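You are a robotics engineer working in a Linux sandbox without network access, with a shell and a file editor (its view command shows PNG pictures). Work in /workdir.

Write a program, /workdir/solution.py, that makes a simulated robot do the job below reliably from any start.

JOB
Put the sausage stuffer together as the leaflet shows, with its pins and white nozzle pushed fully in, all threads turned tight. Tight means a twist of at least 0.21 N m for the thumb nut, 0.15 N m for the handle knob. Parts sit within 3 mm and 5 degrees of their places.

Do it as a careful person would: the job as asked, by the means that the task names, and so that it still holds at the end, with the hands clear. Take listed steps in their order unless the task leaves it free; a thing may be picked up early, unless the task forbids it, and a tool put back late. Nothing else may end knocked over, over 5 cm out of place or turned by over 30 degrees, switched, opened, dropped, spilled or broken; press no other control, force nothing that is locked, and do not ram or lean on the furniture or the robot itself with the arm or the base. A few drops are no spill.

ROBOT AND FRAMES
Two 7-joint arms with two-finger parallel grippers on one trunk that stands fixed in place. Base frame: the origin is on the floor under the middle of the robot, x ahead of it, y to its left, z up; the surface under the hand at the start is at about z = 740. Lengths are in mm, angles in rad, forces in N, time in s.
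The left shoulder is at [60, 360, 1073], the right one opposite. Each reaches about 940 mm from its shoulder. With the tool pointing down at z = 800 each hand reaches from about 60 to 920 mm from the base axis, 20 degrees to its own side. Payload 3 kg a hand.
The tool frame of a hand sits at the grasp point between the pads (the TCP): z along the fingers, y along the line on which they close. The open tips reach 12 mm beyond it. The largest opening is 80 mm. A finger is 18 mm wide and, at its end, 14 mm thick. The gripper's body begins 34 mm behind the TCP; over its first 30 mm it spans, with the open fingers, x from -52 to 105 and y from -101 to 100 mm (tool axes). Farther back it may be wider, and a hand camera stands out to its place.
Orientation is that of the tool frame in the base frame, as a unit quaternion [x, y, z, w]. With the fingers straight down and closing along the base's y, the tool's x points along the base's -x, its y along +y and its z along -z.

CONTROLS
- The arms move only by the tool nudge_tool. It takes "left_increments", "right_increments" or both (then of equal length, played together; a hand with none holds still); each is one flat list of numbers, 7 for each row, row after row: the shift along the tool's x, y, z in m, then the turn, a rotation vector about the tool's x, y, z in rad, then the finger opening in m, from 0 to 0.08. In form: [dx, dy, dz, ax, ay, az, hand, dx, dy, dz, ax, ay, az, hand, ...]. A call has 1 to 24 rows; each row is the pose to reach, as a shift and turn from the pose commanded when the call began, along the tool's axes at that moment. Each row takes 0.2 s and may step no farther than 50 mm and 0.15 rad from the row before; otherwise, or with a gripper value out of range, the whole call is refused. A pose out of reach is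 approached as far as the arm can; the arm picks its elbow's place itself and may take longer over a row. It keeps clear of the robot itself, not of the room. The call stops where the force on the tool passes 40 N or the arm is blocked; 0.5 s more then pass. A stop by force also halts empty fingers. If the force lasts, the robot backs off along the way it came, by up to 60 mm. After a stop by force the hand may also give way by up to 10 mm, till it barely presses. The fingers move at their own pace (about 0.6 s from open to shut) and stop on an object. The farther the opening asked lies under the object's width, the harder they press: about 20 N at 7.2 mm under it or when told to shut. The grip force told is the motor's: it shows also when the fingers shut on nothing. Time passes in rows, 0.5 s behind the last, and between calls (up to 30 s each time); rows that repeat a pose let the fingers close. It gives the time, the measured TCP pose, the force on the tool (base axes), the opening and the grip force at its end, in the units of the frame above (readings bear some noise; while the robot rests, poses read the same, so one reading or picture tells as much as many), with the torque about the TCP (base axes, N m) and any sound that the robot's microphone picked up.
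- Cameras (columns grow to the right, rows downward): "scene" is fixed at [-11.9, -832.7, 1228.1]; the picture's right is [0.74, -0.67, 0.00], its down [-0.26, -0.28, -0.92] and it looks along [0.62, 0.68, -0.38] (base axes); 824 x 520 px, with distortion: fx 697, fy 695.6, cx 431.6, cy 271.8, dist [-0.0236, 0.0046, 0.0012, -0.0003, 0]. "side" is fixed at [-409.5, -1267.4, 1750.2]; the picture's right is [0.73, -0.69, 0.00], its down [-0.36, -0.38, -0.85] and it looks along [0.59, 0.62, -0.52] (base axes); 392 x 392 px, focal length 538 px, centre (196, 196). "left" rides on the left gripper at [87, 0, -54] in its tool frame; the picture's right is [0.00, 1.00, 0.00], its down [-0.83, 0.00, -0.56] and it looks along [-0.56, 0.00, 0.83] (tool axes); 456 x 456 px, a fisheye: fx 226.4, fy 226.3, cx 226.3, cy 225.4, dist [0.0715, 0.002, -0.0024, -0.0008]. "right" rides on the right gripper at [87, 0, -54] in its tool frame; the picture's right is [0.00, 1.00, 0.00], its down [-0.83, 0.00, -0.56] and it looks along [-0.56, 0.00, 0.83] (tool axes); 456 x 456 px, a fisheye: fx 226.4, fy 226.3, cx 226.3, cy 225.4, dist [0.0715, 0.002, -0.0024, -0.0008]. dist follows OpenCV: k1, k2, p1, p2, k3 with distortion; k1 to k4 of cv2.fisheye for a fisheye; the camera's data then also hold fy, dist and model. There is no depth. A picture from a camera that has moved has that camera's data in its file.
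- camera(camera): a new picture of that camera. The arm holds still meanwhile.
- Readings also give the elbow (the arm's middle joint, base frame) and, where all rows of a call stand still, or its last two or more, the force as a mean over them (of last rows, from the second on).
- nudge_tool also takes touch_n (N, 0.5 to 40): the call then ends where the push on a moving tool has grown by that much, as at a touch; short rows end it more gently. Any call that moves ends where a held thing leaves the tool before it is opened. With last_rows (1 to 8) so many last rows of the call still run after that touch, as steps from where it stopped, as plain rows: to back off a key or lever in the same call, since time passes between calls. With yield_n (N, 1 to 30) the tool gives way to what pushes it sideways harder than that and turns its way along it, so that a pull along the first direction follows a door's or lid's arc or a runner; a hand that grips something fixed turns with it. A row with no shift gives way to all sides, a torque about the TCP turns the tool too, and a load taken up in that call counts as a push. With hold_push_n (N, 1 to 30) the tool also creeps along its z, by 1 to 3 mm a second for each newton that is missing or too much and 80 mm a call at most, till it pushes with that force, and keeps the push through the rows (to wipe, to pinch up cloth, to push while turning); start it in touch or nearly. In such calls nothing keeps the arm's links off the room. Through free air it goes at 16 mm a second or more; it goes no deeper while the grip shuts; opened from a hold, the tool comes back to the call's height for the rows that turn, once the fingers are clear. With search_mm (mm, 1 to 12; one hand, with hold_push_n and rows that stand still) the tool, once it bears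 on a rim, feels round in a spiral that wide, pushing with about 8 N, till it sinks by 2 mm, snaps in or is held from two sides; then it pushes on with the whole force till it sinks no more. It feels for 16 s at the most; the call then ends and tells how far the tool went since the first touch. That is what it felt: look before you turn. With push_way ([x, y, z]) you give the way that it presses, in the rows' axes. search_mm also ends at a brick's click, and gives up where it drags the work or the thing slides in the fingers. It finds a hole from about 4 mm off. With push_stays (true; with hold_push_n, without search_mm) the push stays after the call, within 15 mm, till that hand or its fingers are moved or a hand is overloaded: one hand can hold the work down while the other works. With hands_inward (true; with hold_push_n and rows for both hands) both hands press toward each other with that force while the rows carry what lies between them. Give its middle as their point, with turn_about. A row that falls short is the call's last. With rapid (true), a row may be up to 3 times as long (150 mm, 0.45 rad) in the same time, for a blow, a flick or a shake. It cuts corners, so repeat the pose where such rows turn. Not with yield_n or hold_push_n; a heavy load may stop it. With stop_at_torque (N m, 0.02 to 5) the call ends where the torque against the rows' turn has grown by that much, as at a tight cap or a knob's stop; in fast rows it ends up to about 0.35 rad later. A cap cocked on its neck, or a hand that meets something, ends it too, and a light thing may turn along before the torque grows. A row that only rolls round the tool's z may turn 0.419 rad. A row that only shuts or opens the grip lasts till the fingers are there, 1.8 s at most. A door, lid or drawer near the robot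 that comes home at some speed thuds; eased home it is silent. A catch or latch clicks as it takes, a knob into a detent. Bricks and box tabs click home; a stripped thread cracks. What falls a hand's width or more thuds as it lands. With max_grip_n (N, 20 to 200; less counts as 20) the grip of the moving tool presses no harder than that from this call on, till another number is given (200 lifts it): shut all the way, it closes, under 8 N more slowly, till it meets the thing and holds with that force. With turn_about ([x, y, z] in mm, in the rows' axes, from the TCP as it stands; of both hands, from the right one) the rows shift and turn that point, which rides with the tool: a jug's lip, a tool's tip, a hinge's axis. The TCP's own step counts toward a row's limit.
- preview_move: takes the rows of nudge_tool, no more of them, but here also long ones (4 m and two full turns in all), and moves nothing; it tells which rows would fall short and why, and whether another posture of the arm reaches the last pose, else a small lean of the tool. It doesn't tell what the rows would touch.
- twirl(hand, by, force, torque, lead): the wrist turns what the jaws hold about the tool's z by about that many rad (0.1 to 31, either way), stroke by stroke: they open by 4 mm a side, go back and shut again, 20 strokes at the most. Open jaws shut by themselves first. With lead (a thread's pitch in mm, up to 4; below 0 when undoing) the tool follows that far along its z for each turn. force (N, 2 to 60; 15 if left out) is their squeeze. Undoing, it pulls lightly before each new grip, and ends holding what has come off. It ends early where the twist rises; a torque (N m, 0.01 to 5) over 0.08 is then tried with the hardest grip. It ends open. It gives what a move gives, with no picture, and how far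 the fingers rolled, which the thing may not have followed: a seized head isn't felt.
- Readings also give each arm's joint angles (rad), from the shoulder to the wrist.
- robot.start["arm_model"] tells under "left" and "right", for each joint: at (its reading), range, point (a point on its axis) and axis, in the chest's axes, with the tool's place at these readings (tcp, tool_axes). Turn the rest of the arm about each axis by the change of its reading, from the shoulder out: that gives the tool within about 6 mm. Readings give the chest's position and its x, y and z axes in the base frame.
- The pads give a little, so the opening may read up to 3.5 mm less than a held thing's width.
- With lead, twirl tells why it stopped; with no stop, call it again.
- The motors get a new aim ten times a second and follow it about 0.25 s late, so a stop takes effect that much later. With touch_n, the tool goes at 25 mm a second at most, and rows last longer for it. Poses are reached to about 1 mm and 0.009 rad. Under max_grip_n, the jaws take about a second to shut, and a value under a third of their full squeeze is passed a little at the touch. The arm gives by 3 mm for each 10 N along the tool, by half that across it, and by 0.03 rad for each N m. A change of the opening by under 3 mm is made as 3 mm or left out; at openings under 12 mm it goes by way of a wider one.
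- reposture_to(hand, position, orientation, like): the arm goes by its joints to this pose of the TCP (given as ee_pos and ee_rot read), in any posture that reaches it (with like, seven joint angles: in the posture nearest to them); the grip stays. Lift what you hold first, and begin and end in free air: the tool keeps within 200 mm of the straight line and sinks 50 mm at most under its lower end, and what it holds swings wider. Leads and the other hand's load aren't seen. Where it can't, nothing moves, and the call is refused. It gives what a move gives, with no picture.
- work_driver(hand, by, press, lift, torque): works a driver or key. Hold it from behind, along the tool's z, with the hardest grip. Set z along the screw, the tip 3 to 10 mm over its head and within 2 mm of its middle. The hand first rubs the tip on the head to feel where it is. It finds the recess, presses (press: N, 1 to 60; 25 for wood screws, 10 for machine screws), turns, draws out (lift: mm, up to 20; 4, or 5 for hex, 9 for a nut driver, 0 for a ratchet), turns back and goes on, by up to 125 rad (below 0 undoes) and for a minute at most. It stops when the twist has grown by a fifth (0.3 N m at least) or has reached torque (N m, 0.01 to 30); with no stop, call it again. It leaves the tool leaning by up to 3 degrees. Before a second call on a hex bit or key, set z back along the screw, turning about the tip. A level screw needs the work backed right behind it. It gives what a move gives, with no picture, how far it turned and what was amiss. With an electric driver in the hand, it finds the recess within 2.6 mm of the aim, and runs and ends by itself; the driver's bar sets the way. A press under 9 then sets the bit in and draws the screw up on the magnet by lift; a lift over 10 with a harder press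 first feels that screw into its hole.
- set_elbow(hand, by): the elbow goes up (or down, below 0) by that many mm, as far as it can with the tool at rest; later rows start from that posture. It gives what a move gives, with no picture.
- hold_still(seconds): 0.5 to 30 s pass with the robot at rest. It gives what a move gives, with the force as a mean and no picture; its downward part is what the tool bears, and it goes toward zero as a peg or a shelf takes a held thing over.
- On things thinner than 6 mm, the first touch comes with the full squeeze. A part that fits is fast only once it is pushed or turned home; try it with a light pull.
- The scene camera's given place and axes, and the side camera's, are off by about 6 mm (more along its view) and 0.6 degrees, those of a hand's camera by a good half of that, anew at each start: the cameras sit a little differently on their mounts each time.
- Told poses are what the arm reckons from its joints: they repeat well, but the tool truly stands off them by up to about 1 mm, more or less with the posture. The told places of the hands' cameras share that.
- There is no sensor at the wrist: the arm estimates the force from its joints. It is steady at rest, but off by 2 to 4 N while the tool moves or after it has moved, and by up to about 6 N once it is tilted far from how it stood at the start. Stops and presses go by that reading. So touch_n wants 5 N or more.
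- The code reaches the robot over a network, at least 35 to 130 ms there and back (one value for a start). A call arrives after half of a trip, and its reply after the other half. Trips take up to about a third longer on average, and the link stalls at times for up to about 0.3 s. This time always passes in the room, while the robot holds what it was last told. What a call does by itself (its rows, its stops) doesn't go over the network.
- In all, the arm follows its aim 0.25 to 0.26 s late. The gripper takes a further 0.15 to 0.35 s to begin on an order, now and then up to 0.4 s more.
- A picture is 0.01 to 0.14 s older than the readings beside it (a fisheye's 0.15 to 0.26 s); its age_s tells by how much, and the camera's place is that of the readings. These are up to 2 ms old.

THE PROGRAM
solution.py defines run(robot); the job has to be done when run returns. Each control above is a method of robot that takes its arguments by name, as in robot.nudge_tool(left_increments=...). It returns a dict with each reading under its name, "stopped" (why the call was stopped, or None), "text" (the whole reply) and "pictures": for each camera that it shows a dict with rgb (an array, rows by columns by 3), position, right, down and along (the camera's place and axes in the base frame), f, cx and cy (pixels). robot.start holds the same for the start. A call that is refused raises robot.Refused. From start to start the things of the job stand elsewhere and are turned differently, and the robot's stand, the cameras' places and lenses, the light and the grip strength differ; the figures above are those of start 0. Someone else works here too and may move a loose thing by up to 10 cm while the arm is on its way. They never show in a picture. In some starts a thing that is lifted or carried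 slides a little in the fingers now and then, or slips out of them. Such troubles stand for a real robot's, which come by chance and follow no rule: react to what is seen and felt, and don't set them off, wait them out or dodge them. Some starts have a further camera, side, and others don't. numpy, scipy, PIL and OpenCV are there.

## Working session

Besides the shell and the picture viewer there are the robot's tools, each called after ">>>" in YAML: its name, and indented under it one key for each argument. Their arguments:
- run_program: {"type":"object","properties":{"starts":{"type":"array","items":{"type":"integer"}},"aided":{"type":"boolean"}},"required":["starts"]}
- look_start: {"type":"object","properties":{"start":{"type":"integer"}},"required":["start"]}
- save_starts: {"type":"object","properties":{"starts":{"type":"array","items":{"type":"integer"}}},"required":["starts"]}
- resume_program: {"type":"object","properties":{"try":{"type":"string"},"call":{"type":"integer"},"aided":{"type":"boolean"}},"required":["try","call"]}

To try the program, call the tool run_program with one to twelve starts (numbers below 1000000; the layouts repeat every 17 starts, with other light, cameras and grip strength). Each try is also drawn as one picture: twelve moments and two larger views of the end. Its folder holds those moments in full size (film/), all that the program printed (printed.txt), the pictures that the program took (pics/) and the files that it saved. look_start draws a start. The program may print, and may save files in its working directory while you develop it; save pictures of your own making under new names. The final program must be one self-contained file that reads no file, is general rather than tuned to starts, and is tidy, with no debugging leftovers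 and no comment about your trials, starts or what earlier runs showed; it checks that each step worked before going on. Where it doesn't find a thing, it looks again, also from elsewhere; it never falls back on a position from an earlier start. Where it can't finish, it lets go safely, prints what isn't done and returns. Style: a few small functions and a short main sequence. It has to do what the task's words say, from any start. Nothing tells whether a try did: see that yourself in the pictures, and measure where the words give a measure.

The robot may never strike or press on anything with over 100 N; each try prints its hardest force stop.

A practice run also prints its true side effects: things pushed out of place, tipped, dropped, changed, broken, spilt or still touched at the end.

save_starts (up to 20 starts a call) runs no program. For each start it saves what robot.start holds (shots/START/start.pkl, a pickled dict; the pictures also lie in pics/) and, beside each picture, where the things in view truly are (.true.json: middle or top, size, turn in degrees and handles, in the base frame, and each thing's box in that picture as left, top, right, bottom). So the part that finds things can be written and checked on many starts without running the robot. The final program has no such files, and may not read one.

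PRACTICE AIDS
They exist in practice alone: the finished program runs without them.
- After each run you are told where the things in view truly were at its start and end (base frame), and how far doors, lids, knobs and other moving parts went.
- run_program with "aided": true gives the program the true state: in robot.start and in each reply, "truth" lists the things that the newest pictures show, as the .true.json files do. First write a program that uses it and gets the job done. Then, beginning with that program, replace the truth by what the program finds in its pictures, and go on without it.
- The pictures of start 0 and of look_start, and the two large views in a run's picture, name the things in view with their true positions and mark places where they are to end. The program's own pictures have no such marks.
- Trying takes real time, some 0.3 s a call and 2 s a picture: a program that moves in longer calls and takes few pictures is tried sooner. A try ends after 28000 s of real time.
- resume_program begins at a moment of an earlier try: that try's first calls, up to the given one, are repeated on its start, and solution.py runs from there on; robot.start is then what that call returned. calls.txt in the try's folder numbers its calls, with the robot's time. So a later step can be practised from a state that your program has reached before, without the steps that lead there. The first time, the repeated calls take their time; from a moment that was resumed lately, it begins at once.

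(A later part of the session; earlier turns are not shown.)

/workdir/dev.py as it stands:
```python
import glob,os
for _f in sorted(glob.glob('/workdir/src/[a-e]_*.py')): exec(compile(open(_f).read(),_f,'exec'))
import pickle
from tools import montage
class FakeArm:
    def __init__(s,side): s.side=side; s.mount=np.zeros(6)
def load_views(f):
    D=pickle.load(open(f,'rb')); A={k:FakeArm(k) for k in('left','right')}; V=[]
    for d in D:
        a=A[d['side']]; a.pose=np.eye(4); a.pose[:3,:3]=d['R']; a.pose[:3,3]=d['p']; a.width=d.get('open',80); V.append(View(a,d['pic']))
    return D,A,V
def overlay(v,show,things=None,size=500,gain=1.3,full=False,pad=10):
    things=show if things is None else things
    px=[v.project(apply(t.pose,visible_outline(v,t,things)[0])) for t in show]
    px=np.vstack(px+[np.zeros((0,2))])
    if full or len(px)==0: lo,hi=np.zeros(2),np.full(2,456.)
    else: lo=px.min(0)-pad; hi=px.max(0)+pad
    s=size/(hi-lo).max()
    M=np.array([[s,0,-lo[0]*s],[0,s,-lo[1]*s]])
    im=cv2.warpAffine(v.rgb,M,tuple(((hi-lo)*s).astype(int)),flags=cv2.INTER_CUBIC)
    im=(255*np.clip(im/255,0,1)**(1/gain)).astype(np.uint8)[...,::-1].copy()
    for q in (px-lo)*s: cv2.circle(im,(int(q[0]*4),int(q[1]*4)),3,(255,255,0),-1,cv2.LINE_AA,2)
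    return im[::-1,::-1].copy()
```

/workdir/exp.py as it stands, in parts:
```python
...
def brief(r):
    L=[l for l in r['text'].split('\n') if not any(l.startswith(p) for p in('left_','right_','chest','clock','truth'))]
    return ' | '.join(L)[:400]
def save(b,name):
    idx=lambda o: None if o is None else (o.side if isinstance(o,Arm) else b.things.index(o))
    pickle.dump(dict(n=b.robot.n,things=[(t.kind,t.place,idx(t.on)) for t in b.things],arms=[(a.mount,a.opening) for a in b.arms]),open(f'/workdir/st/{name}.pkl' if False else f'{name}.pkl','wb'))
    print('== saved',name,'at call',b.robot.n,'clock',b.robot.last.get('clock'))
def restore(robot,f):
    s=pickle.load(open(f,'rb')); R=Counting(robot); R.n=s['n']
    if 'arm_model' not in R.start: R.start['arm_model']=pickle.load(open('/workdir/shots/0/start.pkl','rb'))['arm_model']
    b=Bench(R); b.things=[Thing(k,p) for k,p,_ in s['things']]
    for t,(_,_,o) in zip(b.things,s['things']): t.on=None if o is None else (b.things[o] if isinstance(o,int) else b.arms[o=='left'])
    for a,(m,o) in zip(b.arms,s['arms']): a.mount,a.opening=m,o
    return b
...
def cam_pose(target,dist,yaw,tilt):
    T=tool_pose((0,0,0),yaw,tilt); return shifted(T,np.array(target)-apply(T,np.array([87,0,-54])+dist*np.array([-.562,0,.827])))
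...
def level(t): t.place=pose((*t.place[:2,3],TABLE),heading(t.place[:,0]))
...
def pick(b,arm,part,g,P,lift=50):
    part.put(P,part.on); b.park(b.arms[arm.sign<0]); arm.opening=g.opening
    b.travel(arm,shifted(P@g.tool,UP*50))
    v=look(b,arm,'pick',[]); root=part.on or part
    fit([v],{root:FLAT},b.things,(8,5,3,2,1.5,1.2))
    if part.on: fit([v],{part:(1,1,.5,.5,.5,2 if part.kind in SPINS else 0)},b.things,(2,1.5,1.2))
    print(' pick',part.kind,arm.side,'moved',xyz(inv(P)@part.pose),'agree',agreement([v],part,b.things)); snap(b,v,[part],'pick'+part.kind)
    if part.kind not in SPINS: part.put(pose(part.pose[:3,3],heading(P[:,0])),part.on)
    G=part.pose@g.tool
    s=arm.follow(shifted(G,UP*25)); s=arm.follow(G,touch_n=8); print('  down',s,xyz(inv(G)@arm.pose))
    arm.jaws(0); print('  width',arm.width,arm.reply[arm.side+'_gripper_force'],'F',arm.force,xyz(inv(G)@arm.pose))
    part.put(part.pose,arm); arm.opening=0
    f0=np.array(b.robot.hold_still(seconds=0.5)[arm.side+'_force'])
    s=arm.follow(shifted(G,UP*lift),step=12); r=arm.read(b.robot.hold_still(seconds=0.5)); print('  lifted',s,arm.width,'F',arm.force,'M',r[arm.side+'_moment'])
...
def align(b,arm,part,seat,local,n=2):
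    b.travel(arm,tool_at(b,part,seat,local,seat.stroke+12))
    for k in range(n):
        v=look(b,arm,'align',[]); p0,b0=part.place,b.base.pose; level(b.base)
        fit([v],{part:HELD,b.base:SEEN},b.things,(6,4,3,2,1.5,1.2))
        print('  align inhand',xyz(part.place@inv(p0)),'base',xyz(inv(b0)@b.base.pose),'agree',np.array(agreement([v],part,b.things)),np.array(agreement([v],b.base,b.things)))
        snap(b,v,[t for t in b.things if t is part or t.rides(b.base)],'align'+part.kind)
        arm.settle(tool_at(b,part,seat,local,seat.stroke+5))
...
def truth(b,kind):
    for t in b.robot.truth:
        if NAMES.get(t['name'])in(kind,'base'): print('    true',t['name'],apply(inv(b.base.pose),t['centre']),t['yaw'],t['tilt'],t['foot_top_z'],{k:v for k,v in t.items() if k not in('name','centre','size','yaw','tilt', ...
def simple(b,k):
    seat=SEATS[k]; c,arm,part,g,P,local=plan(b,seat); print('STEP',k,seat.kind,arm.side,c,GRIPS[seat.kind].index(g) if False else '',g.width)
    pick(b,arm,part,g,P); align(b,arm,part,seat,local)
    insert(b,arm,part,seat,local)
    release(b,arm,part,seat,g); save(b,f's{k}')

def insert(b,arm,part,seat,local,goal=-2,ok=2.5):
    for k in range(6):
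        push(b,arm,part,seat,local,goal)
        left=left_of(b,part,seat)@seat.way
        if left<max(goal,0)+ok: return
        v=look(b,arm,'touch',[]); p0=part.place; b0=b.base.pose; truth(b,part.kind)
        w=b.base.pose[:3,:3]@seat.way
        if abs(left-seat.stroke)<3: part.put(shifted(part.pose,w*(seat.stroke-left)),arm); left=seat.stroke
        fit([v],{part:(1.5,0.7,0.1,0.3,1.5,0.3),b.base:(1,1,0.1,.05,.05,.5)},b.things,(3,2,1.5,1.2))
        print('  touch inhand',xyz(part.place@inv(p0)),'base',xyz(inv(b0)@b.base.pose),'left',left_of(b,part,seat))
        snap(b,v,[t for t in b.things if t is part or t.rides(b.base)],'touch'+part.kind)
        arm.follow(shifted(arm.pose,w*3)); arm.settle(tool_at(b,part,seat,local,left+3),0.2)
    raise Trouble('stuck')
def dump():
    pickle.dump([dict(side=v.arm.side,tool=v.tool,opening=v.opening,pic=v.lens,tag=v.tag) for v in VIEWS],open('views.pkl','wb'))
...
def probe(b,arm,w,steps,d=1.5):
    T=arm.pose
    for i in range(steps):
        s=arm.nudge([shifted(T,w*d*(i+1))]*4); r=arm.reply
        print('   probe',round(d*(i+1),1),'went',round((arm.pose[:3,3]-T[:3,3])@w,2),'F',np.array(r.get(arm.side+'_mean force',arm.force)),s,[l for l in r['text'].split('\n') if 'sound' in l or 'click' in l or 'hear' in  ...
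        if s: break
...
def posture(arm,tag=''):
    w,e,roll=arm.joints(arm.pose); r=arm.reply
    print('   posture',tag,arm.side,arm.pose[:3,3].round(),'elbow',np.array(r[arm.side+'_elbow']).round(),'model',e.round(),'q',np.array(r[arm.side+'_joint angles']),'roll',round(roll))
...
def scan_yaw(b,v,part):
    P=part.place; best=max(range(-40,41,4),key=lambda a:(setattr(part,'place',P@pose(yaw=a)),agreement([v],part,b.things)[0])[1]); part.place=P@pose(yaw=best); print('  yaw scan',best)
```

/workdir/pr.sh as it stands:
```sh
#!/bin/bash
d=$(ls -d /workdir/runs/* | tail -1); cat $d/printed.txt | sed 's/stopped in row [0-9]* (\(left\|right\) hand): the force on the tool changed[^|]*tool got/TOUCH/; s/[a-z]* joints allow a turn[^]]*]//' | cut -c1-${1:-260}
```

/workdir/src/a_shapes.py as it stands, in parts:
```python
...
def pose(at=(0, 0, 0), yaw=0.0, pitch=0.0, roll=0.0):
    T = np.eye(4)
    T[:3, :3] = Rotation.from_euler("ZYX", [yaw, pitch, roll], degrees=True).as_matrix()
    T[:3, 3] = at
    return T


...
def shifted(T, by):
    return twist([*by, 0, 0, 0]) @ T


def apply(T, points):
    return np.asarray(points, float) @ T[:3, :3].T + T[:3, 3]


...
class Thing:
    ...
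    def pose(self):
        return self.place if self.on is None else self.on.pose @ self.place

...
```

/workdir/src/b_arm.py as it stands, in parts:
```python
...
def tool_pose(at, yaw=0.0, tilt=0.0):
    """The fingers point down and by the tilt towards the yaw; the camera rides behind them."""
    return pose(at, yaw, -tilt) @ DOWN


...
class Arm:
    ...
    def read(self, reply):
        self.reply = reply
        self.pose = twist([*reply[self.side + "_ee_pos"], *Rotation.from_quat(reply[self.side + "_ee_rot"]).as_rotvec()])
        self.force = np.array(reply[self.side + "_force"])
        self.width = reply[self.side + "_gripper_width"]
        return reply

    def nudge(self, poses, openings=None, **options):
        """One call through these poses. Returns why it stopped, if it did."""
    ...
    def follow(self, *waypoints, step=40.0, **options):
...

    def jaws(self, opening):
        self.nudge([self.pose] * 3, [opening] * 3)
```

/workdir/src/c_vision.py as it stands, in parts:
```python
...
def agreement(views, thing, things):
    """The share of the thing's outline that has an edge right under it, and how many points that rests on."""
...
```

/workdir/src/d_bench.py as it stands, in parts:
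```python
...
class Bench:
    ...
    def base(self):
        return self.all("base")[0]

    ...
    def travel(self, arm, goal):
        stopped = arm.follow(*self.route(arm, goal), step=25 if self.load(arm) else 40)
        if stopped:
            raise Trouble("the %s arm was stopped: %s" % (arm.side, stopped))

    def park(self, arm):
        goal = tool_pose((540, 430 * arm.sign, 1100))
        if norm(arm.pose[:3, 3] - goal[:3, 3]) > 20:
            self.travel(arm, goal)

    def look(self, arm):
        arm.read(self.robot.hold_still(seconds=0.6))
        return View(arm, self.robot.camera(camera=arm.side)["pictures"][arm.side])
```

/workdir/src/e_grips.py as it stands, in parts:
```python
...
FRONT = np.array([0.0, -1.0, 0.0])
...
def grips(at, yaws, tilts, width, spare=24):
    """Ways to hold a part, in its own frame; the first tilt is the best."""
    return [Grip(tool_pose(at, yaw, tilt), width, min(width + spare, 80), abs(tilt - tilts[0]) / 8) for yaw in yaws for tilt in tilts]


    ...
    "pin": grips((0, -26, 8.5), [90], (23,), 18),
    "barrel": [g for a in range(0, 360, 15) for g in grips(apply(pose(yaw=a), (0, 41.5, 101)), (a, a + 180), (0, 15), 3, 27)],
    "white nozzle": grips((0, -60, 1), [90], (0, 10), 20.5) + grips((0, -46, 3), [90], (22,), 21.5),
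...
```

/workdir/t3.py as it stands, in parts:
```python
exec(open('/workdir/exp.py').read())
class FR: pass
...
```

>>> resume_program:
  try: "011_start16"
  call: 189
  aided: true

```text
start 16: the program crashed; ended at 379 s after 115 calls; force stops 0; side effects: stuff barrel is still touched; picture: runs/013_start16/film.png
truly, at the start (base frame, mm): stuffer base middle [641.0, -36.0, 768.0], turned -91.0 degrees; column middle [620.0, 245.0, 834.0], turned -95.0 degrees; lock pin middle [531.0, -205.0, 748.0], turned 172.0 degrees; column middle [616.0, 190.0, 834.0], turned -95.0 degrees; lock pin middle [659.0, -223.0, 748.0], turned -116.0 degrees; stuffer barrel middle [746.0, -371.0, 797.0], turned -173.0 degrees; wide nozzle middle [547.0, 203.0, 770.0], turned -76.0 degrees; plunger middle [464.0, -474.0, 850.0], turned -43.0 degrees; barrel cover middle [476.0, -19.0, 754.0], turned 178.0 degrees; cross bar middle [718.0, 263.0, 746.0], turned 94.0 degrees; plunger handle middle [445.0, 218.0, 748.0], turned 180.0 degrees; narrow nozzle middle [611.0, 138.0, 827.0], turned -95.0 degrees; thumb nut middle [592.0, -260.0, 751.0], turned -159.0 degrees; thumb nut middle [449.0, 145.0, 751.0], turned 111.0 degrees; handle knob middle [455.0, -146.0, 752.0], turned 165.0 degrees; parts holder middle [579.0, 198.0, 767.0], turned -95.0 degrees
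truly, at the end (base frame, mm): stuffer base middle [647.0, -36.0, 768.0], turned -91.0 degrees; column middle [650.0, -124.0, 844.0], turned -91.0 degrees; lock pin middle [639.0, -124.0, 780.0], turned -91.0 degrees; column middle [652.0, 52.0, 844.0], turned -91.0 degrees; lock pin middle [641.0, 52.0, 780.0], turned -91.0 degrees; stuffer barrel middle [631.0, -37.0, 825.0], turned -87.0 degrees; wide nozzle middle [546.0, 204.0, 770.0], turned -76.0 degrees; plunger middle [464.0, -474.0, 850.0], turned -43.0 degrees; barrel cover middle [476.0, -19.0, 754.0], turned 178.0 degrees; cross bar middle [718.0, 263.0, 746.0], turned 94.0 degrees; plunger handle middle [445.0, 218.0, 748.0], turned 180.0 degrees; narrow nozzle middle [699.0, -103.0, 813.0], turned 179.0 degrees; thumb nut middle [592.0, -260.0, 751.0], turned -159.0 degrees; thumb nut middle [449.0, 145.0, 751.0], turned 111.0 degrees; handle knob middle [455.0, -146.0, 752.0], turned 165.0 degrees; parts holder middle [578.0, 198.0, 767.0], turned -95.0 degrees
16.45  80.68] -88.0 0 [764.0, 879.0] {}
  touch inhand [-0.06  0.11 -0.14 -0.06 -0.09  0.08] base [-0.04  0.14 -0.01  0.    0.01 -0.01] left [-1.13 -0.35  8.09]
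  push stopped in row 2 (right hand): the force on the tool changed by as much as was asked; the commanded pose now lies on the row's line, as far along as the tool got left [-0.32 -1.39  8.01] F [ 0.3  0.9 -1. ]
    true stuffer base [-0.18 -0.59 27.69] -91.0 0 [740.0, 796.0] {}
    true stuffer barrel [  0.58 -17.6   80.69] -88.0 0 [763.0, 879.0] {}
  touch inhand [-0.22  0.13 -0.04 -0.08 -0.08  0.04] base [-0.17 -0.03 -0.    0.   -0.01  0.03] left [-0.56 -1.41  7.88]
  push stopped in row 2 (right hand): the force on the tool changed by as much as was asked; the commanded pose now lies on the row's line, as far along as the tool got left [-0.8   0.05  7.61] F [-0.9 -0.3 -1.9]
    true stuffer base [-0.01 -0.56 27.69] -91.0 0 [740.0, 796.0] {}
    true stuffer barrel [  0.77 -16.57  81.69] -87.0 0 [764.0, 880.0] {}
  touch inhand [-0.07 -0.17 -0.14  0.04 -0.47  0.11] base [ 0.15 -0.03  0.    0.    0.   -0.04] left [-1.22  0.1   8.41]
  push stopped in row 2 (right hand): the force on the tool changed by as much as was asked; the commanded pose now lies on the row's line, as far along as the tool got left [-0.87 -0.14  7.93] F [ 0.6  2.4 -1. ]
    true stuffer base [-0.15 -0.54 27.68] -91.0 0 [740.0, 796.0] {}
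    true stuffer barrel [ -0.37 -16.52  80.69] -87.0 0 [763.0, 879.0] {}
  touch inhand [ 0.14  0.07 -0.08 -0.03 -0.33  0.04] base [-0.11  0.08 -0.    0.    0.   -0.  ] left [-0.78 -0.27  7.82]
  push stopped in row 2 (right hand): the force on the tool changed by as much as was asked; the commanded pose now lies on the row's line, as far along as the tool got left [-0.92 -1.28  7.93] F [-1.  -1.1 -1.9]
    true stuffer base [-0.04 -0.62 27.69] -91.0 0 [740.0, 796.0] {}
    true stuffer barrel [ -0.26 -16.61  81.69] -88.0 0 [764.0, 879.0] {}
  touch inhand [ 0.05 -0.22 -0.11  0.   -0.1   0.07] base [ 0.02  0.13  0.    0.    0.   -0.03] left [-0.97 -0.65  8.2 ]
Traceback (most recent call last):
  File "solution.py", line 10, in run
    simple(b,5); simple(b,6)
    ~~~~~~^^^^^
  File "<string>", line 105, in simple
  File "<string>", line 120, in insert
<run_path>.Trouble: stuck
```

```bash
cd /workdir && ./pr.sh 220
```

```text
   posture dev 69 miss 1.0 left [608.  51. 932.] elbow [ 230.  214. 1311.] model [ 262.  275. 1316.] q [ 0.86  0.52 -0.43  1.74  0.32  1.11  0.3 ] roll 74
STEP 4 pin left 18.09549398713807
   posture dev 97 miss 0.9 right [ 539. -430. 1100.] elbow [  94. -270. 1385.] model [  73. -363. 1400.] q [ 1.97  0.37 -2.21  2.22  0.33  1.17 -0.4 ] roll -37
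 pick pin left moved [0.82 2.31 0.   0.   0.   0.64] agree (np.float64(0.7941945619946204), 148)
  down None [-0.08 -0.59  0.25 -0.27  0.4  -0.24]
  width 17.5 25.2 F [ 0.7  0.7 -2.1] [-0.01 -0.49  0.44 -0.25  0.4  -0.12]
  lifted None 17.5 F [0.2 1.  0.1] M [0.25, 0.08, -0.06]
  align inhand [ 1.06 -0.41 -1.79  0.04  2.07  0.01] base [-0.82 -2.45 -0.27 -0.02 -0.15 -0.04] agree [  0.6 119. ] [  0.74 871.  ]
  align inhand [ 0.46  0.19 -0.19  0.01  0.3  -0.01] base [ 0.13  0.14  0.04  0.   -0.04 -0.02] agree [  0.69 105.  ] [  0.76 924.  ]
  push TOUCH left [ -0.04 -35.75   0.72] F [-0.5  2.8 -0.4]
    true stuffer base [-0.04 -2.38 28.23] -92.0 0 [740.0, 796.0] {}
    true lock pin [ 88.   -42.25  40.92] -90.0 2 [772.0, 790.0] {}
    true lock pin [-88.88  -8.55  40.52] -92.0 2 [771.0, 789.0] {}
  touch inhand [-1.48 -0.67  0.92 -0.01 -0.87  0.02] base [-0.14 -0.02  0.12  0.   -0.03 -0.01] left [  0.82 -33.87   0.49]
  push None left [ 0.33 -5.48 -0.06] F [-1.8 -0.7 -0.2]
    true stuffer base [-0.89 -2.38 28.11] -92.0 0 [740.0, 796.0] {}
    true lock pin [ 87.48 -14.21  39.76] -91.0 2 [771.0, 789.0] {}
    true lock pin [-88.71  -8.55  40.46] -92.0 2 [771.0, 789.0] {}
== saved half4 at call 228 clock 297.5
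  tip push TOUCH [ 88.19 -54.51  43.55] [-2.1  0.7  0. ]  | stopped in row 5 (left hand): the force on the tool changed by as much as was asked; the commanded pose now lies on the row's line, as far along as the tool got
    true stuffer base [ 0.11 -2.36 28.11] -92.0 0 [740.0, 796.0] {}
    true lock pin [ 87.38 -10.21  39.77] -92.0 0 [772.0, 788.0] {}
    true lock pin [-88.71  -8.55  40.46] -92.0 2 [771.0, 789.0] {}
   probe 1 went -0.0 F [-4.64  1.49 -0.3 ] None []
   probe 2 went 0.02 F [-8.72  1.56  0.14] None []
   probe 3 went 0.12 F [-14.09   1.14  -0.57] None []
   probe 4 went 3.52 F [-16.17   1.39   0.17] None []
   probe 5 went 5.0 F [-14.01   0.91   0.49] None []
   probe 6 went 5.1 F [-15.63   0.75   0.95] None []
    true stuffer base [ 0.04  0.64 28.11] -91.0 0 [740.0, 796.0] {}
    true lock pin [88.26 -5.19 39.76] -91.0 0 [772.0, 788.0] {}
    true lock pin [-87.74  -7.52  40.45] -91.0 2 [771.0, 789.0] {}
== saved s4 at call 240 clock 311.1
STEP 5 barrel right 4.0  3
   posture dev 54 miss 2.1 left [ 538.  431. 1099.] elbow [  67.  418. 1394.] model [  73.  364. 1400.] q [ 0.59 -0.28 -0.69  2.23 -0.19  1.14  0.01] roll 37
   posture dev 123 miss 1.0 right [ 743. -344.  892.] elbow [ 311. -471. 1250.] model [ 309. -353. 1285.] q [ 2.5  -0.81 -2.33  1.63 -0.68  1.    0.28] roll -39
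 pick barrel right moved [-2.09  0.57  0.    0.    0.   -0.07] agree (np.float64(0.6452353968036325), 496)
  down None [ 0.02 -1.    0.1  -0.21 -0.24  0.16]
  width 4.0 26.2 F [-0.4  0.   1. ] [-0.54 -0.56  0.    0.24 -0.21  0.28]
  lifted None 4.0 F [-0.1 -2.  -3.6] M [0.35, 0.0, -0.1]
   posture dev 186 miss 1.0 right [605. -33. 890.] elbow [ 335. -396. 1245.] model [ 248. -247. 1315.] q [ 2.75 -0.88 -2.04  1.83 -0.92  1.04 -0.47] roll 13
  align inhand [-1.23 -0.86 -0.42 -0.02 -0.11 -0.03] base [-0.07 -1.02  0.11  0.02  0.25  1.96] agree [  0.61 682.  ] [  0.31 718.  ]
  align inhand [-0.1  -0.31  0.19  0.09 -0.05 -0.  ] base [ 0.31  2.13  0.31  0.01 -0.04  0.24] agree [  0.63 686.  ] [  0.24 699.  ]
  push TOUCH left [-1.16 -0.31  7.98] F [-0.6 -1.  -1.7]
    true stuffer base [-0.24 -0.46 27.68] -91.0 0 [740.0, 796.0] {}
    true stuffer barrel [ -0.45 -16.45  81.68] -88.0 0 [764.0, 879.0] {}
  touch inhand [ 0.16  0.03 -0.15  0.08  0.02  0.05] base [-0.03 -0.    0.   -0.    0.    0.04] left [-0.91 -0.3   8.18]
  push TOUCH left [-0.91 -0.    7.98] F [-0.8 -2.7 -2.7]
    true stuffer base [-0.21 -0.46 27.68] -91.0 0 [740.0, 796.0] {}
    true stuffer barrel [ -0.43 -16.45  80.68] -88.0 0 [764.0, 879.0] {}
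  touch inhand [-0.06  0.11 -0.14 -0.06 -0.09  0.08] base [-0.04  0.14 -0.01  0.    0.01 -0.01] left [-1.13 -0.35  8.09]
  push TOUCH left [-0.32 -1.39  8.01] F [ 0.3  0.9 -1. ]
    true stuffer base [-0.18 -0.59 27.69] -91.0 0 [740.0, 796.0] {}
    true stuffer barrel [  0.58 -17.6   80.69] -88.0 0 [763.0, 879.0] {}
  touch inhand [-0.22  0.13 -0.04 -0.08 -0.08  0.04] base [-0.17 -0.03 -0.    0.   -0.01  0.03] left [-0.56 -1.41  7.88]
  push TOUCH left [-0.8   0.05  7.61] F [-0.9 -0.3 -1.9]
    true stuffer base [-0.01 -0.56 27.69] -91.0 0 [740.0, 796.0] {}
    true stuffer barrel [  0.77 -16.57  81.69] -87.0 0 [764.0, 880.0] {}
  touch inhand [-0.07 -0.17 -0.14  0.04 -0.47  0.11] base [ 0.15 -0.03  0.    0.    0.   -0.04] left [-1.22  0.1   8.41]
  push TOUCH left [-0.87 -0.14  7.93] F [ 0.6  2.4 -1. ]
    true stuffer base [-0.15 -0.54 27.68] -91.0 0 [740.0, 796.0] {}
    true stuffer barrel [ -0.37 -16.52  80.69] -87.0 0 [763.0, 879.0] {}
  touch inhand [ 0.14  0.07 -0.08 -0.03 -0.33  0.04] base [-0.11  0.08 -0.    0.    0.   -0.  ] left [-0.78 -0.27  7.82]
  push TOUCH left [-0.92 -1.28  7.93] F [-1.  -1.1 -1.9]
    true stuffer base [-0.04 -0.62 27.69] -91.0 0 [740.0, 796.0] {}
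    true stuffer barrel [ -0.26 -16.61  81.69] -88.0 0 [764.0, 879.0] {}
  touch inhand [ 0.05 -0.22 -0.11  0.   -0.1   0.07] base [ 0.02  0.13  0.    0.    0.   -0.03] left [-0.97 -0.65  8.2 ]
Traceback (most recent call last):
  File "solution.py", line 10, in run
    simple(b,5); simple(b,6)
    ~~~~~~^^^^^
  File "<string>", line 105, in simple
  File "<string>", line 120, in insert
<run_path>.Trouble: stuck
```

```bash
cd /workdir && python - <<'E'
s=open('/workdir/src/d_bench.py').read()
s=s.replace('''            self.travel(arm, goal)

''','''            self.travel(arm, goal)
        if arm.wound_up():
            arm.unwind()

''').replace("(540, 430 * arm.sign, 1100)","(590, 440 * arm.sign, 1100)")
open('/workdir/src/d_bench.py','w').write(s)
s=open('/workdir/src/b_arm.py').read()
s=s.replace('''    def jaws(self''','''    def wound_up(self):
        """Whether the upper arm has drifted round, so that the elbow no longer keeps on top."""
        return abs(self.reply[self.side + "_joint angles"][2]) > 0.7

    def unwind(self):
        self.read(self.robot.reposture_to(hand=self.side, position=self.pose[:3, 3].tolist(), like=[0, 0, 0, 2.1, 0, 1, 0],
                                          orientation=Rotation.from_matrix(self.pose[:3, :3]).as_quat().tolist()))

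    def jaws(self''')
open('/workdir/src/b_arm.py','w').write(s)
s=open('/workdir/exp.py').read()
s=s.replace("part.put(P,part.on); b.park(b.arms[arm.sign<0]);","part.put(P,part.on); b.park(b.arms[arm.sign<0]); arm.wound_up() and (b.park(arm),posture(arm,'unwound'));")
s=s.replace("    if part.on: fit(","    if part.kind=='barrel': scan_yaw(b,v,part); fit([v],{part:(1,1,0,0,0,3)},b.things)\n    if part.on: fit(")
s+='''
def refit_base(b,arm):
    arm.opening=80; b.travel(arm,cam_pose(apply(b.base.pose,(0,-15,40)),300,0,5))
    v=look(b,arm,'',[]); level(b.base); fit([v],{b.base:SEEN},b.things,(12,8,5,3,2,1.5,1.2)); level(b.base); print('  base',b.base.pose[:3,3],agreement([v],b.base,b.things))
'''
open('/workdir/exp.py','w').write(s)
E
cat > solution.py <<'E'
exec(open('/workdir/exp.py').read())
def run(robot):
    b=restore(robot,'/workdir/runs/013_start16/s4.pkl'); R,L=b.arms
    try:
        w=b.base.pose[:3,:3]@FRONT
        T=b.base.pose@tool_pose((88,-72,44),90,33); L.follow(T)
        print(L.nudge([shifted(T,-w*30)]*2)); print(brief(L.reply)); look(b,L,'',[]); truth(b,'pin'); truth(b,'column')
        L.follow(shifted(T,UP*60)); refit_base(b,L)
        simple(b,5); simple(b,6)
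    finally: dump()
E
```

```text
(no output)
```

>>> resume_program:
  try: "013_start16"
  call: 240
  aided: true

```text
start 16: the program crashed; ended at 395 s after 75 calls; force stops 1, the hardest at 40 N; side effects: stuff barrel is still touched; picture: runs/014_start16/film.png
truly, at the start (base frame, mm): stuffer base middle [641.0, -36.0, 768.0], turned -91.0 degrees; column middle [620.0, 245.0, 834.0], turned -95.0 degrees; lock pin middle [531.0, -205.0, 748.0], turned 172.0 degrees; column middle [616.0, 190.0, 834.0], turned -95.0 degrees; lock pin middle [659.0, -223.0, 748.0], turned -116.0 degrees; stuffer barrel middle [746.0, -371.0, 797.0], turned -173.0 degrees; wide nozzle middle [547.0, 203.0, 770.0], turned -76.0 degrees; plunger middle [464.0, -474.0, 850.0], turned -43.0 degrees; barrel cover middle [476.0, -19.0, 754.0], turned 178.0 degrees; cross bar middle [718.0, 263.0, 746.0], turned 94.0 degrees; plunger handle middle [445.0, 218.0, 748.0], turned 180.0 degrees; narrow nozzle middle [611.0, 138.0, 827.0], turned -95.0 degrees; thumb nut middle [592.0, -260.0, 751.0], turned -159.0 degrees; thumb nut middle [449.0, 145.0, 751.0], turned 111.0 degrees; handle knob middle [455.0, -146.0, 752.0], turned 165.0 degrees; parts holder middle [579.0, 198.0, 767.0], turned -95.0 degrees
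truly, at the end (base frame, mm): stuffer base middle [647.0, -36.0, 768.0], turned -91.0 degrees; column middle [650.0, -124.0, 844.0], turned -91.0 degrees; lock pin middle [639.0, -124.0, 780.0], turned -91.0 degrees; column middle [652.0, 52.0, 844.0], turned -91.0 degrees; lock pin middle [641.0, 52.0, 780.0], turned -91.0 degrees; stuffer barrel middle [638.0, -35.0, 820.0], turned -87.0 degrees; wide nozzle middle [546.0, 204.0, 770.0], turned -76.0 degrees; plunger middle [464.0, -474.0, 850.0], turned -43.0 degrees; barrel cover middle [476.0, -19.0, 754.0], turned 178.0 degrees; cross bar middle [718.0, 263.0, 746.0], turned 94.0 degrees; plunger handle middle [445.0, 218.0, 748.0], turned 180.0 degrees; narrow nozzle middle [700.0, -103.0, 813.0], turned 179.0 degrees; thumb nut middle [592.0, -260.0, 751.0], turned -159.0 degrees; thumb nut middle [449.0, 145.0, 751.0], turned 111.0 degrees; handle knob middle [455.0, -146.0, 752.0], turned 165.0 degrees; parts holder middle [578.0, 198.0, 767.0], turned -95.0 degrees
er barrel [  0.39 -17.16  78.35] -87.0 3 [758.0, 878.0] {}
  touch inhand [ 0.57  0.03  0.01 -0.   -0.95 -0.07] base [-0.09  0.03  0.03 -0.02 -0.    0.01] left [ 0.19 -0.61  5.13]
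  push stopped in row 1 (right hand): the force on the tool changed by as much as was asked; the commanded pose now lies on the row's line, as far along as the tool got left [-0.53 -0.51  4.7 ] F [-0.9 -0.8 -3.5]
    true stuffer base [ 0.4  -6.14 28.34] -91.0 0 [740.0, 796.0] {}
    true stuffer barrel [  0.47 -16.22  78.32] -87.0 2 [759.0, 877.0] {}
  touch inhand [ 0.38  0.03 -0.03  0.19  0.57 -0.07] base [ 0.08 -0.09  0.01 -0.02  0.04  0.  ] left [ 0.83 -0.17  5.12]
  push stopped in row 1 (right hand): the force on the tool changed by as much as was asked; the commanded pose now lies on the row's line, as far along as the tool got left [0.67 0.39 4.94] F [-0.6 -0.1 -3.2]
    true stuffer base [ 0.3  -6.06 28.33] -91.0 0 [740.0, 796.0] {}
    true stuffer barrel [  0.34 -15.16  78.31] -87.0 3 [758.0, 877.0] {}
  touch inhand [ 0.18  0.07  0.01 -0.02  0.19 -0.11] base [-0.09  0.02  0.02 -0.01 -0.02 -0.01] left [1.06 0.2  4.83]
  push stopped in row 1 (right hand): the force on the tool changed by as much as was asked; the commanded pose now lies on the row's line, as far along as the tool got left [1.02 0.51 4.45] F [-0.7 -0.5 -2.2]
    true stuffer base [ 0.4  -6.09 28.3 ] -91.0 0 [740.0, 796.0] {}
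    true stuffer barrel [  0.45 -15.2   78.28] -87.0 3 [758.0, 877.0] {}
  touch inhand [ 0.    0.07  0.01 -0.05  0.17 -0.11] base [ 0.25  0.   -0.01 -0.01 -0.02 -0.06] left [1.02 0.34 4.41]
  push stopped in row 1 (right hand): the force on the tool changed by as much as was asked; the commanded pose now lies on the row's line, as far along as the tool got left [0.77 0.28 4.17] F [-1.5 -1.2 -2.6]
    true stuffer base [ 0.17 -6.1  28.31] -91.0 0 [740.0, 796.0] {}
    true stuffer barrel [  0.25 -15.22  77.29] -88.0 2 [758.0, 876.0] {}
  touch inhand [-0.06  0.07 -0.03  0.09  0.34 -0.13] base [ 0.02 -0.14  0.02 -0.02  0.01  0.03] left [1.23 0.51 4.25]
Traceback (most recent call last):
  File "solution.py", line 9, in run
    simple(b,5); simple(b,6)
    ~~~~~~^^^^^
  File "<string>", line 106, in simple
  File "<string>", line 121, in insert
<run_path>.Trouble: stuck
```

```bash
cd /workdir && ./pr.sh 220 | head -24
```

```text
stopped in row 2 (left hand): the force on the tool passed its limit at 40 N (the readings are from after the stop); the commanded pose is now the measured one
 | stops so far: 1, the hardest at 40 N | stopped in row 2 (left hand): the force on the tool passed its limit at 40 N (the readings are from after the stop); the commanded pose is now the measured one
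    true stuffer base [ 0.04  0.64 28.11] -91.0 0 [740.0, 796.0] {}
    true lock pin [88.26 -5.19 39.76] -91.0 2 [771.0, 789.0] {}
    true lock pin [-87.74  -7.52  40.45] -91.0 2 [771.0, 789.0] {}
    true stuffer base [ 0.04  0.64 28.11] -91.0 0 [740.0, 796.0] {}
    true column [ 88.24   5.79 103.77] -91.0 0 [756.0, 932.0] {}
    true column [-87.76   3.46 104.45] -91.0 0 [756.0, 932.0] {}
  base [650.78 -36.16 740.  ] (np.float64(0.6593883605652616), 775)
STEP 5 barrel right 4.0  3
   posture unwound right [ 591. -439. 1100.] elbow [ 124. -371. 1393.] model [ 123. -372. 1394.] q [-0.09 -0.06 -0.07  2.06  0.01  1.13 -0.15] roll -37
   posture dev 2 miss 2.5 right [ 741. -346.  890.] elbow [ 308. -356. 1285.] model [ 308. -354. 1286.] q [ 0.01  0.61  0.01  1.67 -0.01  0.86 -0.09] roll -39
  yaw scan 0
 pick barrel right moved [-2.    0.02  0.    0.    0.    0.22] agree (np.float64(0.6523786935682437), 495)
  down None [-0.41  0.35 -0.4  -0.14  0.34 -0.23]
  width 4.0 26.2 F [-0.7 -0.3  2.5] [-0.31  0.36 -0.4   0.09  0.35 -0.12]
  lifted None 4.0 F [-1.3 -0.8 -4.1] M [0.37, -0.09, 0.02]
  align inhand [-1.04 -0.11  2.87 -0.25  0.69 -0.03] base [-0.55  2.32  0.11 -0.07  0.01 -0.91] agree [  0.44 680.  ] [  0.61 681.  ]
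  align inhand [-1.28  0.32  1.6   0.1   0.49 -0.05] base [ 0.25 -0.03 -0.48  0.02  0.01 -0.07] agree [  0.46 674.  ] [  0.57 696.  ]
  push TOUCH left [-1.31 -1.02  5.09] F [-0.4 -1.2 -3. ]
    true stuffer base [ 0.21 -6.09 28.36] -91.0 0 [740.0, 796.0] {}
    true stuffer barrel [  0.29 -16.14  78.35] -87.0 3 [758.0, 878.0] {}
  touch inhand [ 0.47 -0.09  0.03  0.04 -1.02  0.03] base [-0.1  -0.   -0.01 -0.02 -0.01  0.06] left [-2.53 -0.48  5.2 ]
  push TOUCH left [ 1.43 -0.53  5.13] F [-0.6 -1.4 -2.8]
```

```bash
cd /workdir && python - <<'E'
s=open('/workdir/src/e_grips.py').read()
s=s.replace('''[g for a in range(0, 360, 15) for g in grips(apply(pose(yaw=a), (0, 41.5, 101)), (a, a + 180), (0, 15), 3, 27)]''','''[g for a in (0, 15, 30) for side in (-1, 1)
               for g in grips(apply(pose(yaw=a * side), (0, -41.5, 101)), [a * side + 90 - 90 * side], (0, 15, -15), 3, 27)]''')
open('/workdir/src/e_grips.py','w').write(s)
s=open('/workdir/exp.py').read()
s=s.replace("{part:HELD,b.base:SEEN}","{part:(3,.7,2,1,2,5) if part.kind=='barrel' else HELD,b.base:SEEN}").replace("for k in range(6):","for k in range(3):")
open('/workdir/exp.py','w').write(s)
E
cat > solution.py <<'E'
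exec(open('/workdir/exp.py').read())
def run(robot):
    b=restore(robot,'/workdir/runs/013_start16/s4.pkl'); R,L=b.arms
    try:
        L.follow(shifted(L.pose,UP*60)); refit_base(b,L)
        w=b.base.pose[:3,:3]@FRONT
        L.opening=0; T=b.base.pose@tool_pose((88,-62,44),90,33); b.travel(L,shifted(T,w*20)); L.follow(T)
        b.park(R); R.opening=0; P=b.base.pose@tool_pose((88,0,215),180,0); b.travel(R,P); print(R.follow(shifted(P,-UP*15),touch_n=6),R.pose[:3,3])
        print(R.nudge([R.pose]*15,hold_push_n=30,push_stays=True),R.force)
        L.follow(shifted(T,-w*12),step=5,touch_n=6)
        probe(b,L,-w,10,1); look(b,L,'',[]); truth(b,'pin'); truth(b,'column')
        L.follow(shifted(T,w*20)); R.follow(shifted(P,UP*40)); refit_base(b,L) if b.park(R) is None else 0
        save(b,'s4')
        simple(b,5); simple(b,6)
    finally: dump()
E
```

```text
(no output)
```

>>> resume_program:
  try: "013_start16"
  call: 240
  aided: true

```text
start 16: the program crashed; ended at 377 s after 42 calls; force stops 0; side effects: none; picture: runs/015_start16/film.png
truly, at the start (base frame, mm): stuffer base middle [641.0, -36.0, 768.0], turned -91.0 degrees; column middle [620.0, 245.0, 834.0], turned -95.0 degrees; lock pin middle [531.0, -205.0, 748.0], turned 172.0 degrees; column middle [616.0, 190.0, 834.0], turned -95.0 degrees; lock pin middle [659.0, -223.0, 748.0], turned -116.0 degrees; stuffer barrel middle [746.0, -371.0, 797.0], turned -173.0 degrees; wide nozzle middle [547.0, 203.0, 770.0], turned -76.0 degrees; plunger middle [464.0, -474.0, 850.0], turned -43.0 degrees; barrel cover middle [476.0, -19.0, 754.0], turned 178.0 degrees; cross bar middle [718.0, 263.0, 746.0], turned 94.0 degrees; plunger handle middle [445.0, 218.0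, 748.0], turned 180.0 degrees; narrow nozzle middle [611.0, 138.0, 827.0], turned -95.0 degrees; thumb nut middle [592.0, -260.0, 751.0], turned -159.0 degrees; thumb nut middle [449.0, 145.0, 751.0], turned 111.0 degrees; handle knob middle [455.0, -146.0, 752.0], turned 165.0 degrees; parts holder middle [579.0, 198.0, 767.0], turned -95.0 degrees
truly, at the end (base frame, mm): stuffer base middle [652.0, -35.0, 768.0], turned -88.0 degrees; column middle [659.0, -123.0, 844.0], turned -88.0 degrees; lock pin middle [648.0, -123.0, 780.0], turned -88.0 degrees; column middle [653.0, 53.0, 844.0], turned -88.0 degrees; lock pin middle [642.0, 53.0, 780.0], turned -88.0 degrees; stuffer barrel middle [827.0, -361.0, 811.0], turned -127.0 degrees; wide nozzle middle [546.0, 204.0, 770.0], turned -76.0 degrees; plunger middle [464.0, -474.0, 850.0], turned -43.0 degrees; barrel cover middle [476.0, -19.0, 754.0], turned 178.0 degrees; cross bar middle [718.0, 263.0, 746.0], turned 94.0 degrees; plunger handle middle [445.0, 218.0, 748.0], turned 180.0 degrees; narrow nozzle middle [708.0, -99.0, 813.0], turned -178.0 degrees; thumb nut middle [592.0, -260.0, 751.0], turned -159.0 degrees; thumb nut middle [449.0, 145.0, 751.0], turned 111.0 degrees; handle knob middle [455.0, -146.0, 752.0], turned 165.0 degrees; parts holder middle [578.0, 198.0, 767.0], turned -95.0 degrees
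  base [650.18 -36.55 740.  ] (np.float64(0.6371888802078098), 775)
stopped in row 1 (right hand): the force on the tool changed by as much as was asked; the commanded pose now lies on the row's line, as far along as the tool got [ 651.  -124.8  944.2]
None [-2.6 -4.8 29.8]
   probe 1 went -0.1 F [-2.29  1.05  1.97] None []
   probe 2 went 0.2 F [-7.12  1.25  1.51] None []
   probe 3 went 0.4 F [-12.78   1.39   1.24] None []
   probe 4 went 0.5 F [-20.1    1.19   0.52] None []
   probe 5 went 0.79 F [-29.87   1.84   0.64] None []
   probe 6 went 9.8 F [-20.55  -0.24   0.42] None []
   probe 7 went 9.7 F [-15.31  -0.06   0.55] None []
   probe 8 went 9.9 F [-12.45   0.31   0.23] None []
   probe 9 went 9.7 F [-9.31  0.24  0.64] None []
   probe 10 went 9.8 F [-10.65  -0.35   0.33] None []
    true stuffer base [-1.54  1.82 28.  ] -88.0 0 [740.0, 796.0] {}
    true lock pin [86.45 -2.49 40.  ] -88.0 0 [772.0, 788.0] {}
    true lock pin [-89.57  -7.87  40.  ] -88.0 2 [771.0, 789.0] {}
    true stuffer base [-1.54  1.82 28.  ] -88.0 0 [740.0, 796.0] {}
    true column [ 86.48   7.51 104.  ] -88.0 1 [756.0, 932.0] {}
    true column [-89.54   3.13 104.  ] -88.0 0 [756.0, 932.0] {}
  base [655.6 -35.1 740. ] (np.float64(0.6524694625566215), 778)
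== saved s4 at call 270 clock None
STEP 5 barrel right 4.0  3
  yaw scan 0
 pick barrel right moved [-2.18  0.2   0.    0.    0.    0.07] agree (np.float64(0.5891552137881039), 496)
  down None [ 0.55  0.01  0.4   0.23  0.01 -0.27]
  width 4.0 26.0 F [-1.5 -0.8  1.8] [ 0.67 -0.08 -0.1   0.23  0.01  0.3 ]
  lifted None 4.0 F [-0.9 -1.3 -3.1] M [0.27, -0.06, -0.04]
Traceback (most recent call last):
  File "solution.py", line 14, in run
    simple(b,5); simple(b,6)
    ~~~~~~^^^^^
  File "<string>", line 105, in simple
  File "<string>", line 81, in align
  File "<string>", line 156, in _t
  File "/workdir/src/d_bench.py", line 56, in travel
    raise Trouble("the %s arm was stopped: %s" % (arm.side, stopped))
<run_path>.Trouble: the right arm was stopped: stopped in row 3 (right hand): the held thing left the tool; the commanded pose is now the measured one
```

```bash
cd /workdir && ./pr.sh 220 | head -34
```

```text
  base [650.18 -36.55 740.  ] (np.float64(0.6371888802078098), 775)
TOUCH [ 651.  -124.8  944.2]
None [-2.6 -4.8 29.8]
   probe 1 went -0.1 F [-2.29  1.05  1.97] None []
   probe 2 went 0.2 F [-7.12  1.25  1.51] None []
   probe 3 went 0.4 F [-12.78   1.39   1.24] None []
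   probe 4 went 0.5 F [-20.1    1.19   0.52] None []
   probe 5 went 0.79 F [-29.87   1.84   0.64] None []
   probe 6 went 9.8 F [-20.55  -0.24   0.42] None []
   probe 7 went 9.7 F [-15.31  -0.06   0.55] None []
   probe 8 went 9.9 F [-12.45   0.31   0.23] None []
   probe 9 went 9.7 F [-9.31  0.24  0.64] None []
   probe 10 went 9.8 F [-10.65  -0.35   0.33] None []
    true stuffer base [-1.54  1.82 28.  ] -88.0 0 [740.0, 796.0] {}
    true lock pin [86.45 -2.49 40.  ] -88.0 0 [772.0, 788.0] {}
    true lock pin [-89.57  -7.87  40.  ] -88.0 2 [771.0, 789.0] {}
    true stuffer base [-1.54  1.82 28.  ] -88.0 0 [740.0, 796.0] {}
    true column [ 86.48   7.51 104.  ] -88.0 1 [756.0, 932.0] {}
    true column [-89.54   3.13 104.  ] -88.0 0 [756.0, 932.0] {}
  base [655.6 -35.1 740. ] (np.float64(0.6524694625566215), 778)
== saved s4 at call 270 clock None
STEP 5 barrel right 4.0  3
  yaw scan 0
 pick barrel right moved [-2.18  0.2   0.    0.    0.    0.07] agree (np.float64(0.5891552137881039), 496)
  down None [ 0.55  0.01  0.4   0.23  0.01 -0.27]
  width 4.0 26.0 F [-1.5 -0.8  1.8] [ 0.67 -0.08 -0.1   0.23  0.01  0.3 ]
  lifted None 4.0 F [-0.9 -1.3 -3.1] M [0.27, -0.06, -0.04]
Traceback (most recent call last):
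  File "solution.py", line 14, in run
    simple(b,5); simple(b,6)
```

View /workdir/runs/015_start16/film.png

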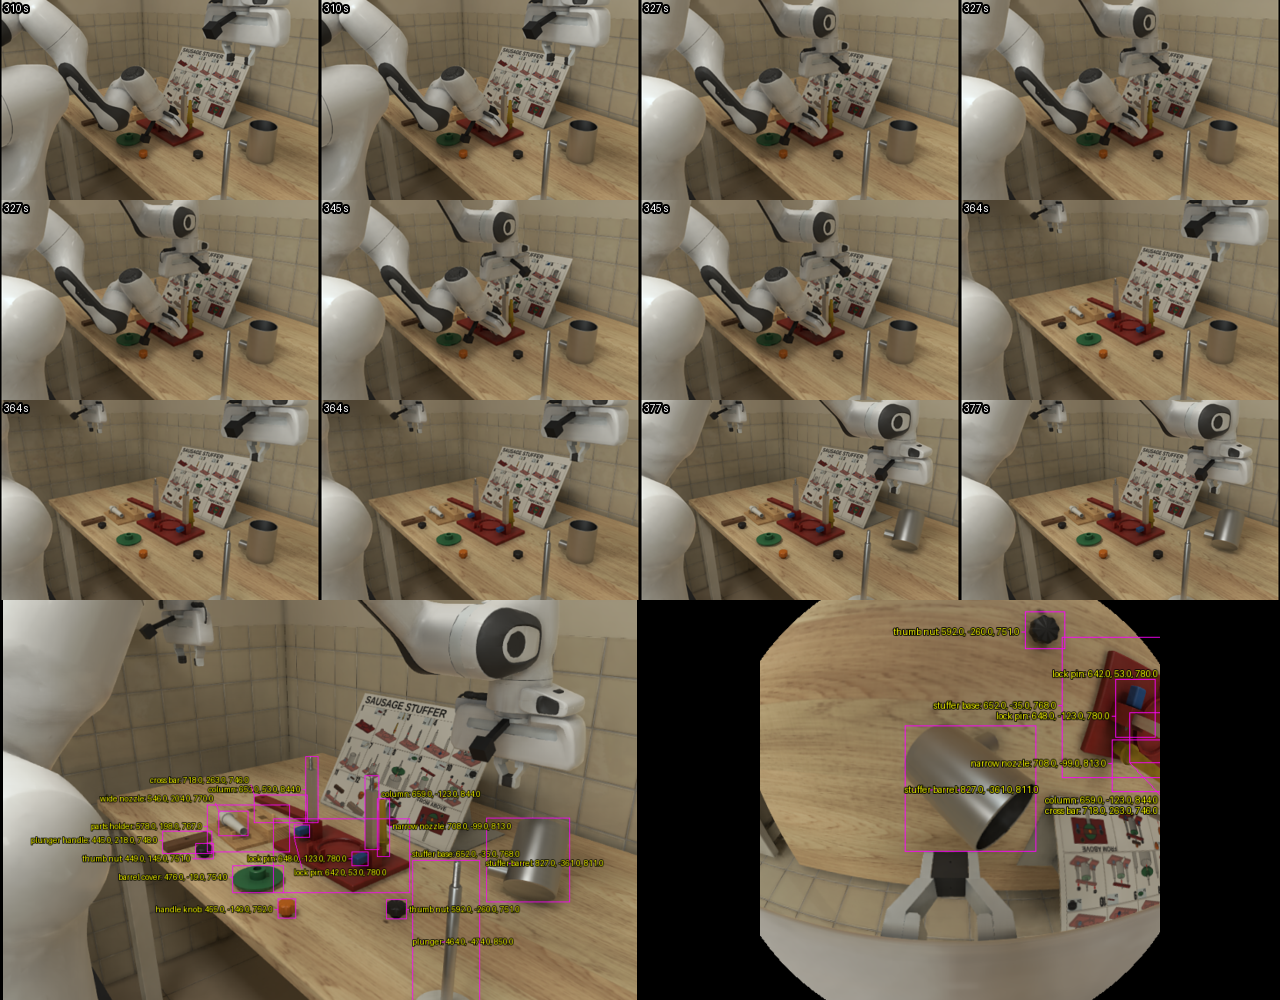

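```bash
cd /workdir && tail -8 runs/015_start16/calls.txt; ls runs/015_start16/film
```

```text
275 367.6 s camera
276 368.7 s nudge_tool
277 370.2 s nudge_tool
278 371.8 s nudge_tool
279 372.9 s hold_still
280 374.5 s nudge_tool
281 375.6 s hold_still
282 376.7 s nudge_tool
00_310s.png
01_310s.png
02_327s.png
03_327s.png
04_327s.png
05_345s.png
06_345s.png
07_364s.png
08_364s.png
09_364s.png
10_377s.png
11_377s.png
```

```bash
cd /workdir && cat > solution.py <<'E'
exec(open('/workdir/exp.py').read())
def run(robot):
    b=restore(robot,'/workdir/runs/015_start16/s4.pkl'); R,L=b.arms
    R.opening=0
    def show(t):
        r=R.read(b.robot.camera(camera='right')); print(t,r['clock'] if 'clock' in r else '',R.pose[:3,3],R.width,r['right_gripper_force'],R.force,[(x['centre'],x['yaw'],x['tilt']) for x in r['truth'] if 'barrel' in x['name'] and 'cover' not in x['name']])
    show('start')
    for i in range(6):
        s=R.follow(shifted(R.pose,UP*25),step=25); show(s)
    for i in range(4):
        s=R.follow(shifted(R.pose,UP*100*(-1 if i%2==0 else 1)),step=25); show(s)
    for i in range(4):
        s=R.follow(shifted(R.pose,np.array([100,0,0])*(-1 if i%2==0 else 1)),step=40); show(s)
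E
```

```text
(no output)
```

>>> resume_program:
  try: "015_start16"
  call: 281
  aided: true

```text
start 16: the program crashed; ended at 376 s after 1 calls; force stops 0; side effects: stuff barrel is still touched; picture: runs/016_start16/film.png
truly, at the start (base frame, mm): stuffer base middle [641.0, -36.0, 768.0], turned -91.0 degrees; column middle [620.0, 245.0, 834.0], turned -95.0 degrees; lock pin middle [531.0, -205.0, 748.0], turned 172.0 degrees; column middle [616.0, 190.0, 834.0], turned -95.0 degrees; lock pin middle [659.0, -223.0, 748.0], turned -116.0 degrees; stuffer barrel middle [746.0, -371.0, 797.0], turned -173.0 degrees; wide nozzle middle [547.0, 203.0, 770.0], turned -76.0 degrees; plunger middle [464.0, -474.0, 850.0], turned -43.0 degrees; barrel cover middle [476.0, -19.0, 754.0], turned 178.0 degrees; cross bar middle [718.0, 263.0, 746.0], turned 94.0 degrees; plunger handle middle [445.0, 218.0, 748.0], turned 180.0 degrees; narrow nozzle middle [611.0, 138.0, 827.0], turned -95.0 degrees; thumb nut middle [592.0, -260.0, 751.0], turned -159.0 degrees; thumb nut middle [449.0, 145.0, 751.0], turned 111.0 degrees; handle knob middle [455.0, -146.0, 752.0], turned 165.0 degrees; parts holder middle [579.0, 198.0, 767.0], turned -95.0 degrees
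truly, at the end (base frame, mm): stuffer base middle [652.0, -35.0, 768.0], turned -88.0 degrees; column middle [659.0, -123.0, 844.0], turned -88.0 degrees; lock pin middle [648.0, -123.0, 780.0], turned -88.0 degrees; column middle [653.0, 53.0, 844.0], turned -88.0 degrees; lock pin middle [642.0, 53.0, 780.0], turned -88.0 degrees; stuffer barrel middle [747.0, -369.0, 847.0], turned -172.0 degrees; wide nozzle middle [546.0, 204.0, 770.0], turned -76.0 degrees; plunger middle [464.0, -474.0, 850.0], turned -43.0 degrees; barrel cover middle [476.0, -19.0, 754.0], turned 178.0 degrees; cross bar middle [718.0, 263.0, 746.0], turned 94.0 degrees; plunger handle middle [445.0, 218.0, 748.0], turned 180.0 degrees; narrow nozzle middle [708.0, -99.0, 813.0], turned -178.0 degrees; thumb nut middle [592.0, -260.0, 751.0], turned -159.0 degrees; thumb nut middle [449.0, 145.0, 751.0], turned 111.0 degrees; handle knob middle [455.0, -146.0, 752.0], turned 165.0 degrees; leaflet middle [912.0, 35.0, 873.0], turned -90.0 degrees
Traceback (most recent call last):
  File "solution.py", line 7, in run
    show('start')
    ~~~~^^^^^^^^^
  File "solution.py", line 6, in show
    r=R.read(b.robot.camera(camera='right')); print(t,r['clock'] if 'clock' in r else '',R.pose[:3,3],R.width,r['right_gripper_force'],R.force,[(x['centre'],x['yaw'],x['tilt']) for x in r['truth'] if 'barrel' in x['name'] and 'cover' not in x['name']])
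  File "/workdir/src/b_arm.py", line 29, in read
    self.pose = twist([*reply[self.side + "_ee_pos"], *Rotation.from_quat(reply[self.side + "_ee_rot"]).as_rotvec()])
                        ~~~~~^^^^^^^^^^^^^^^^^^^^^^^
KeyError: 'right_ee_pos'
```

```bash
cd /workdir && sed -i "s/r=R.read(b.robot.camera(camera='right'))/r=R.reply/; s/for x in r\['truth'\]/for x in r.get('truth',[])/" solution.py
```

```text
(no output)
```

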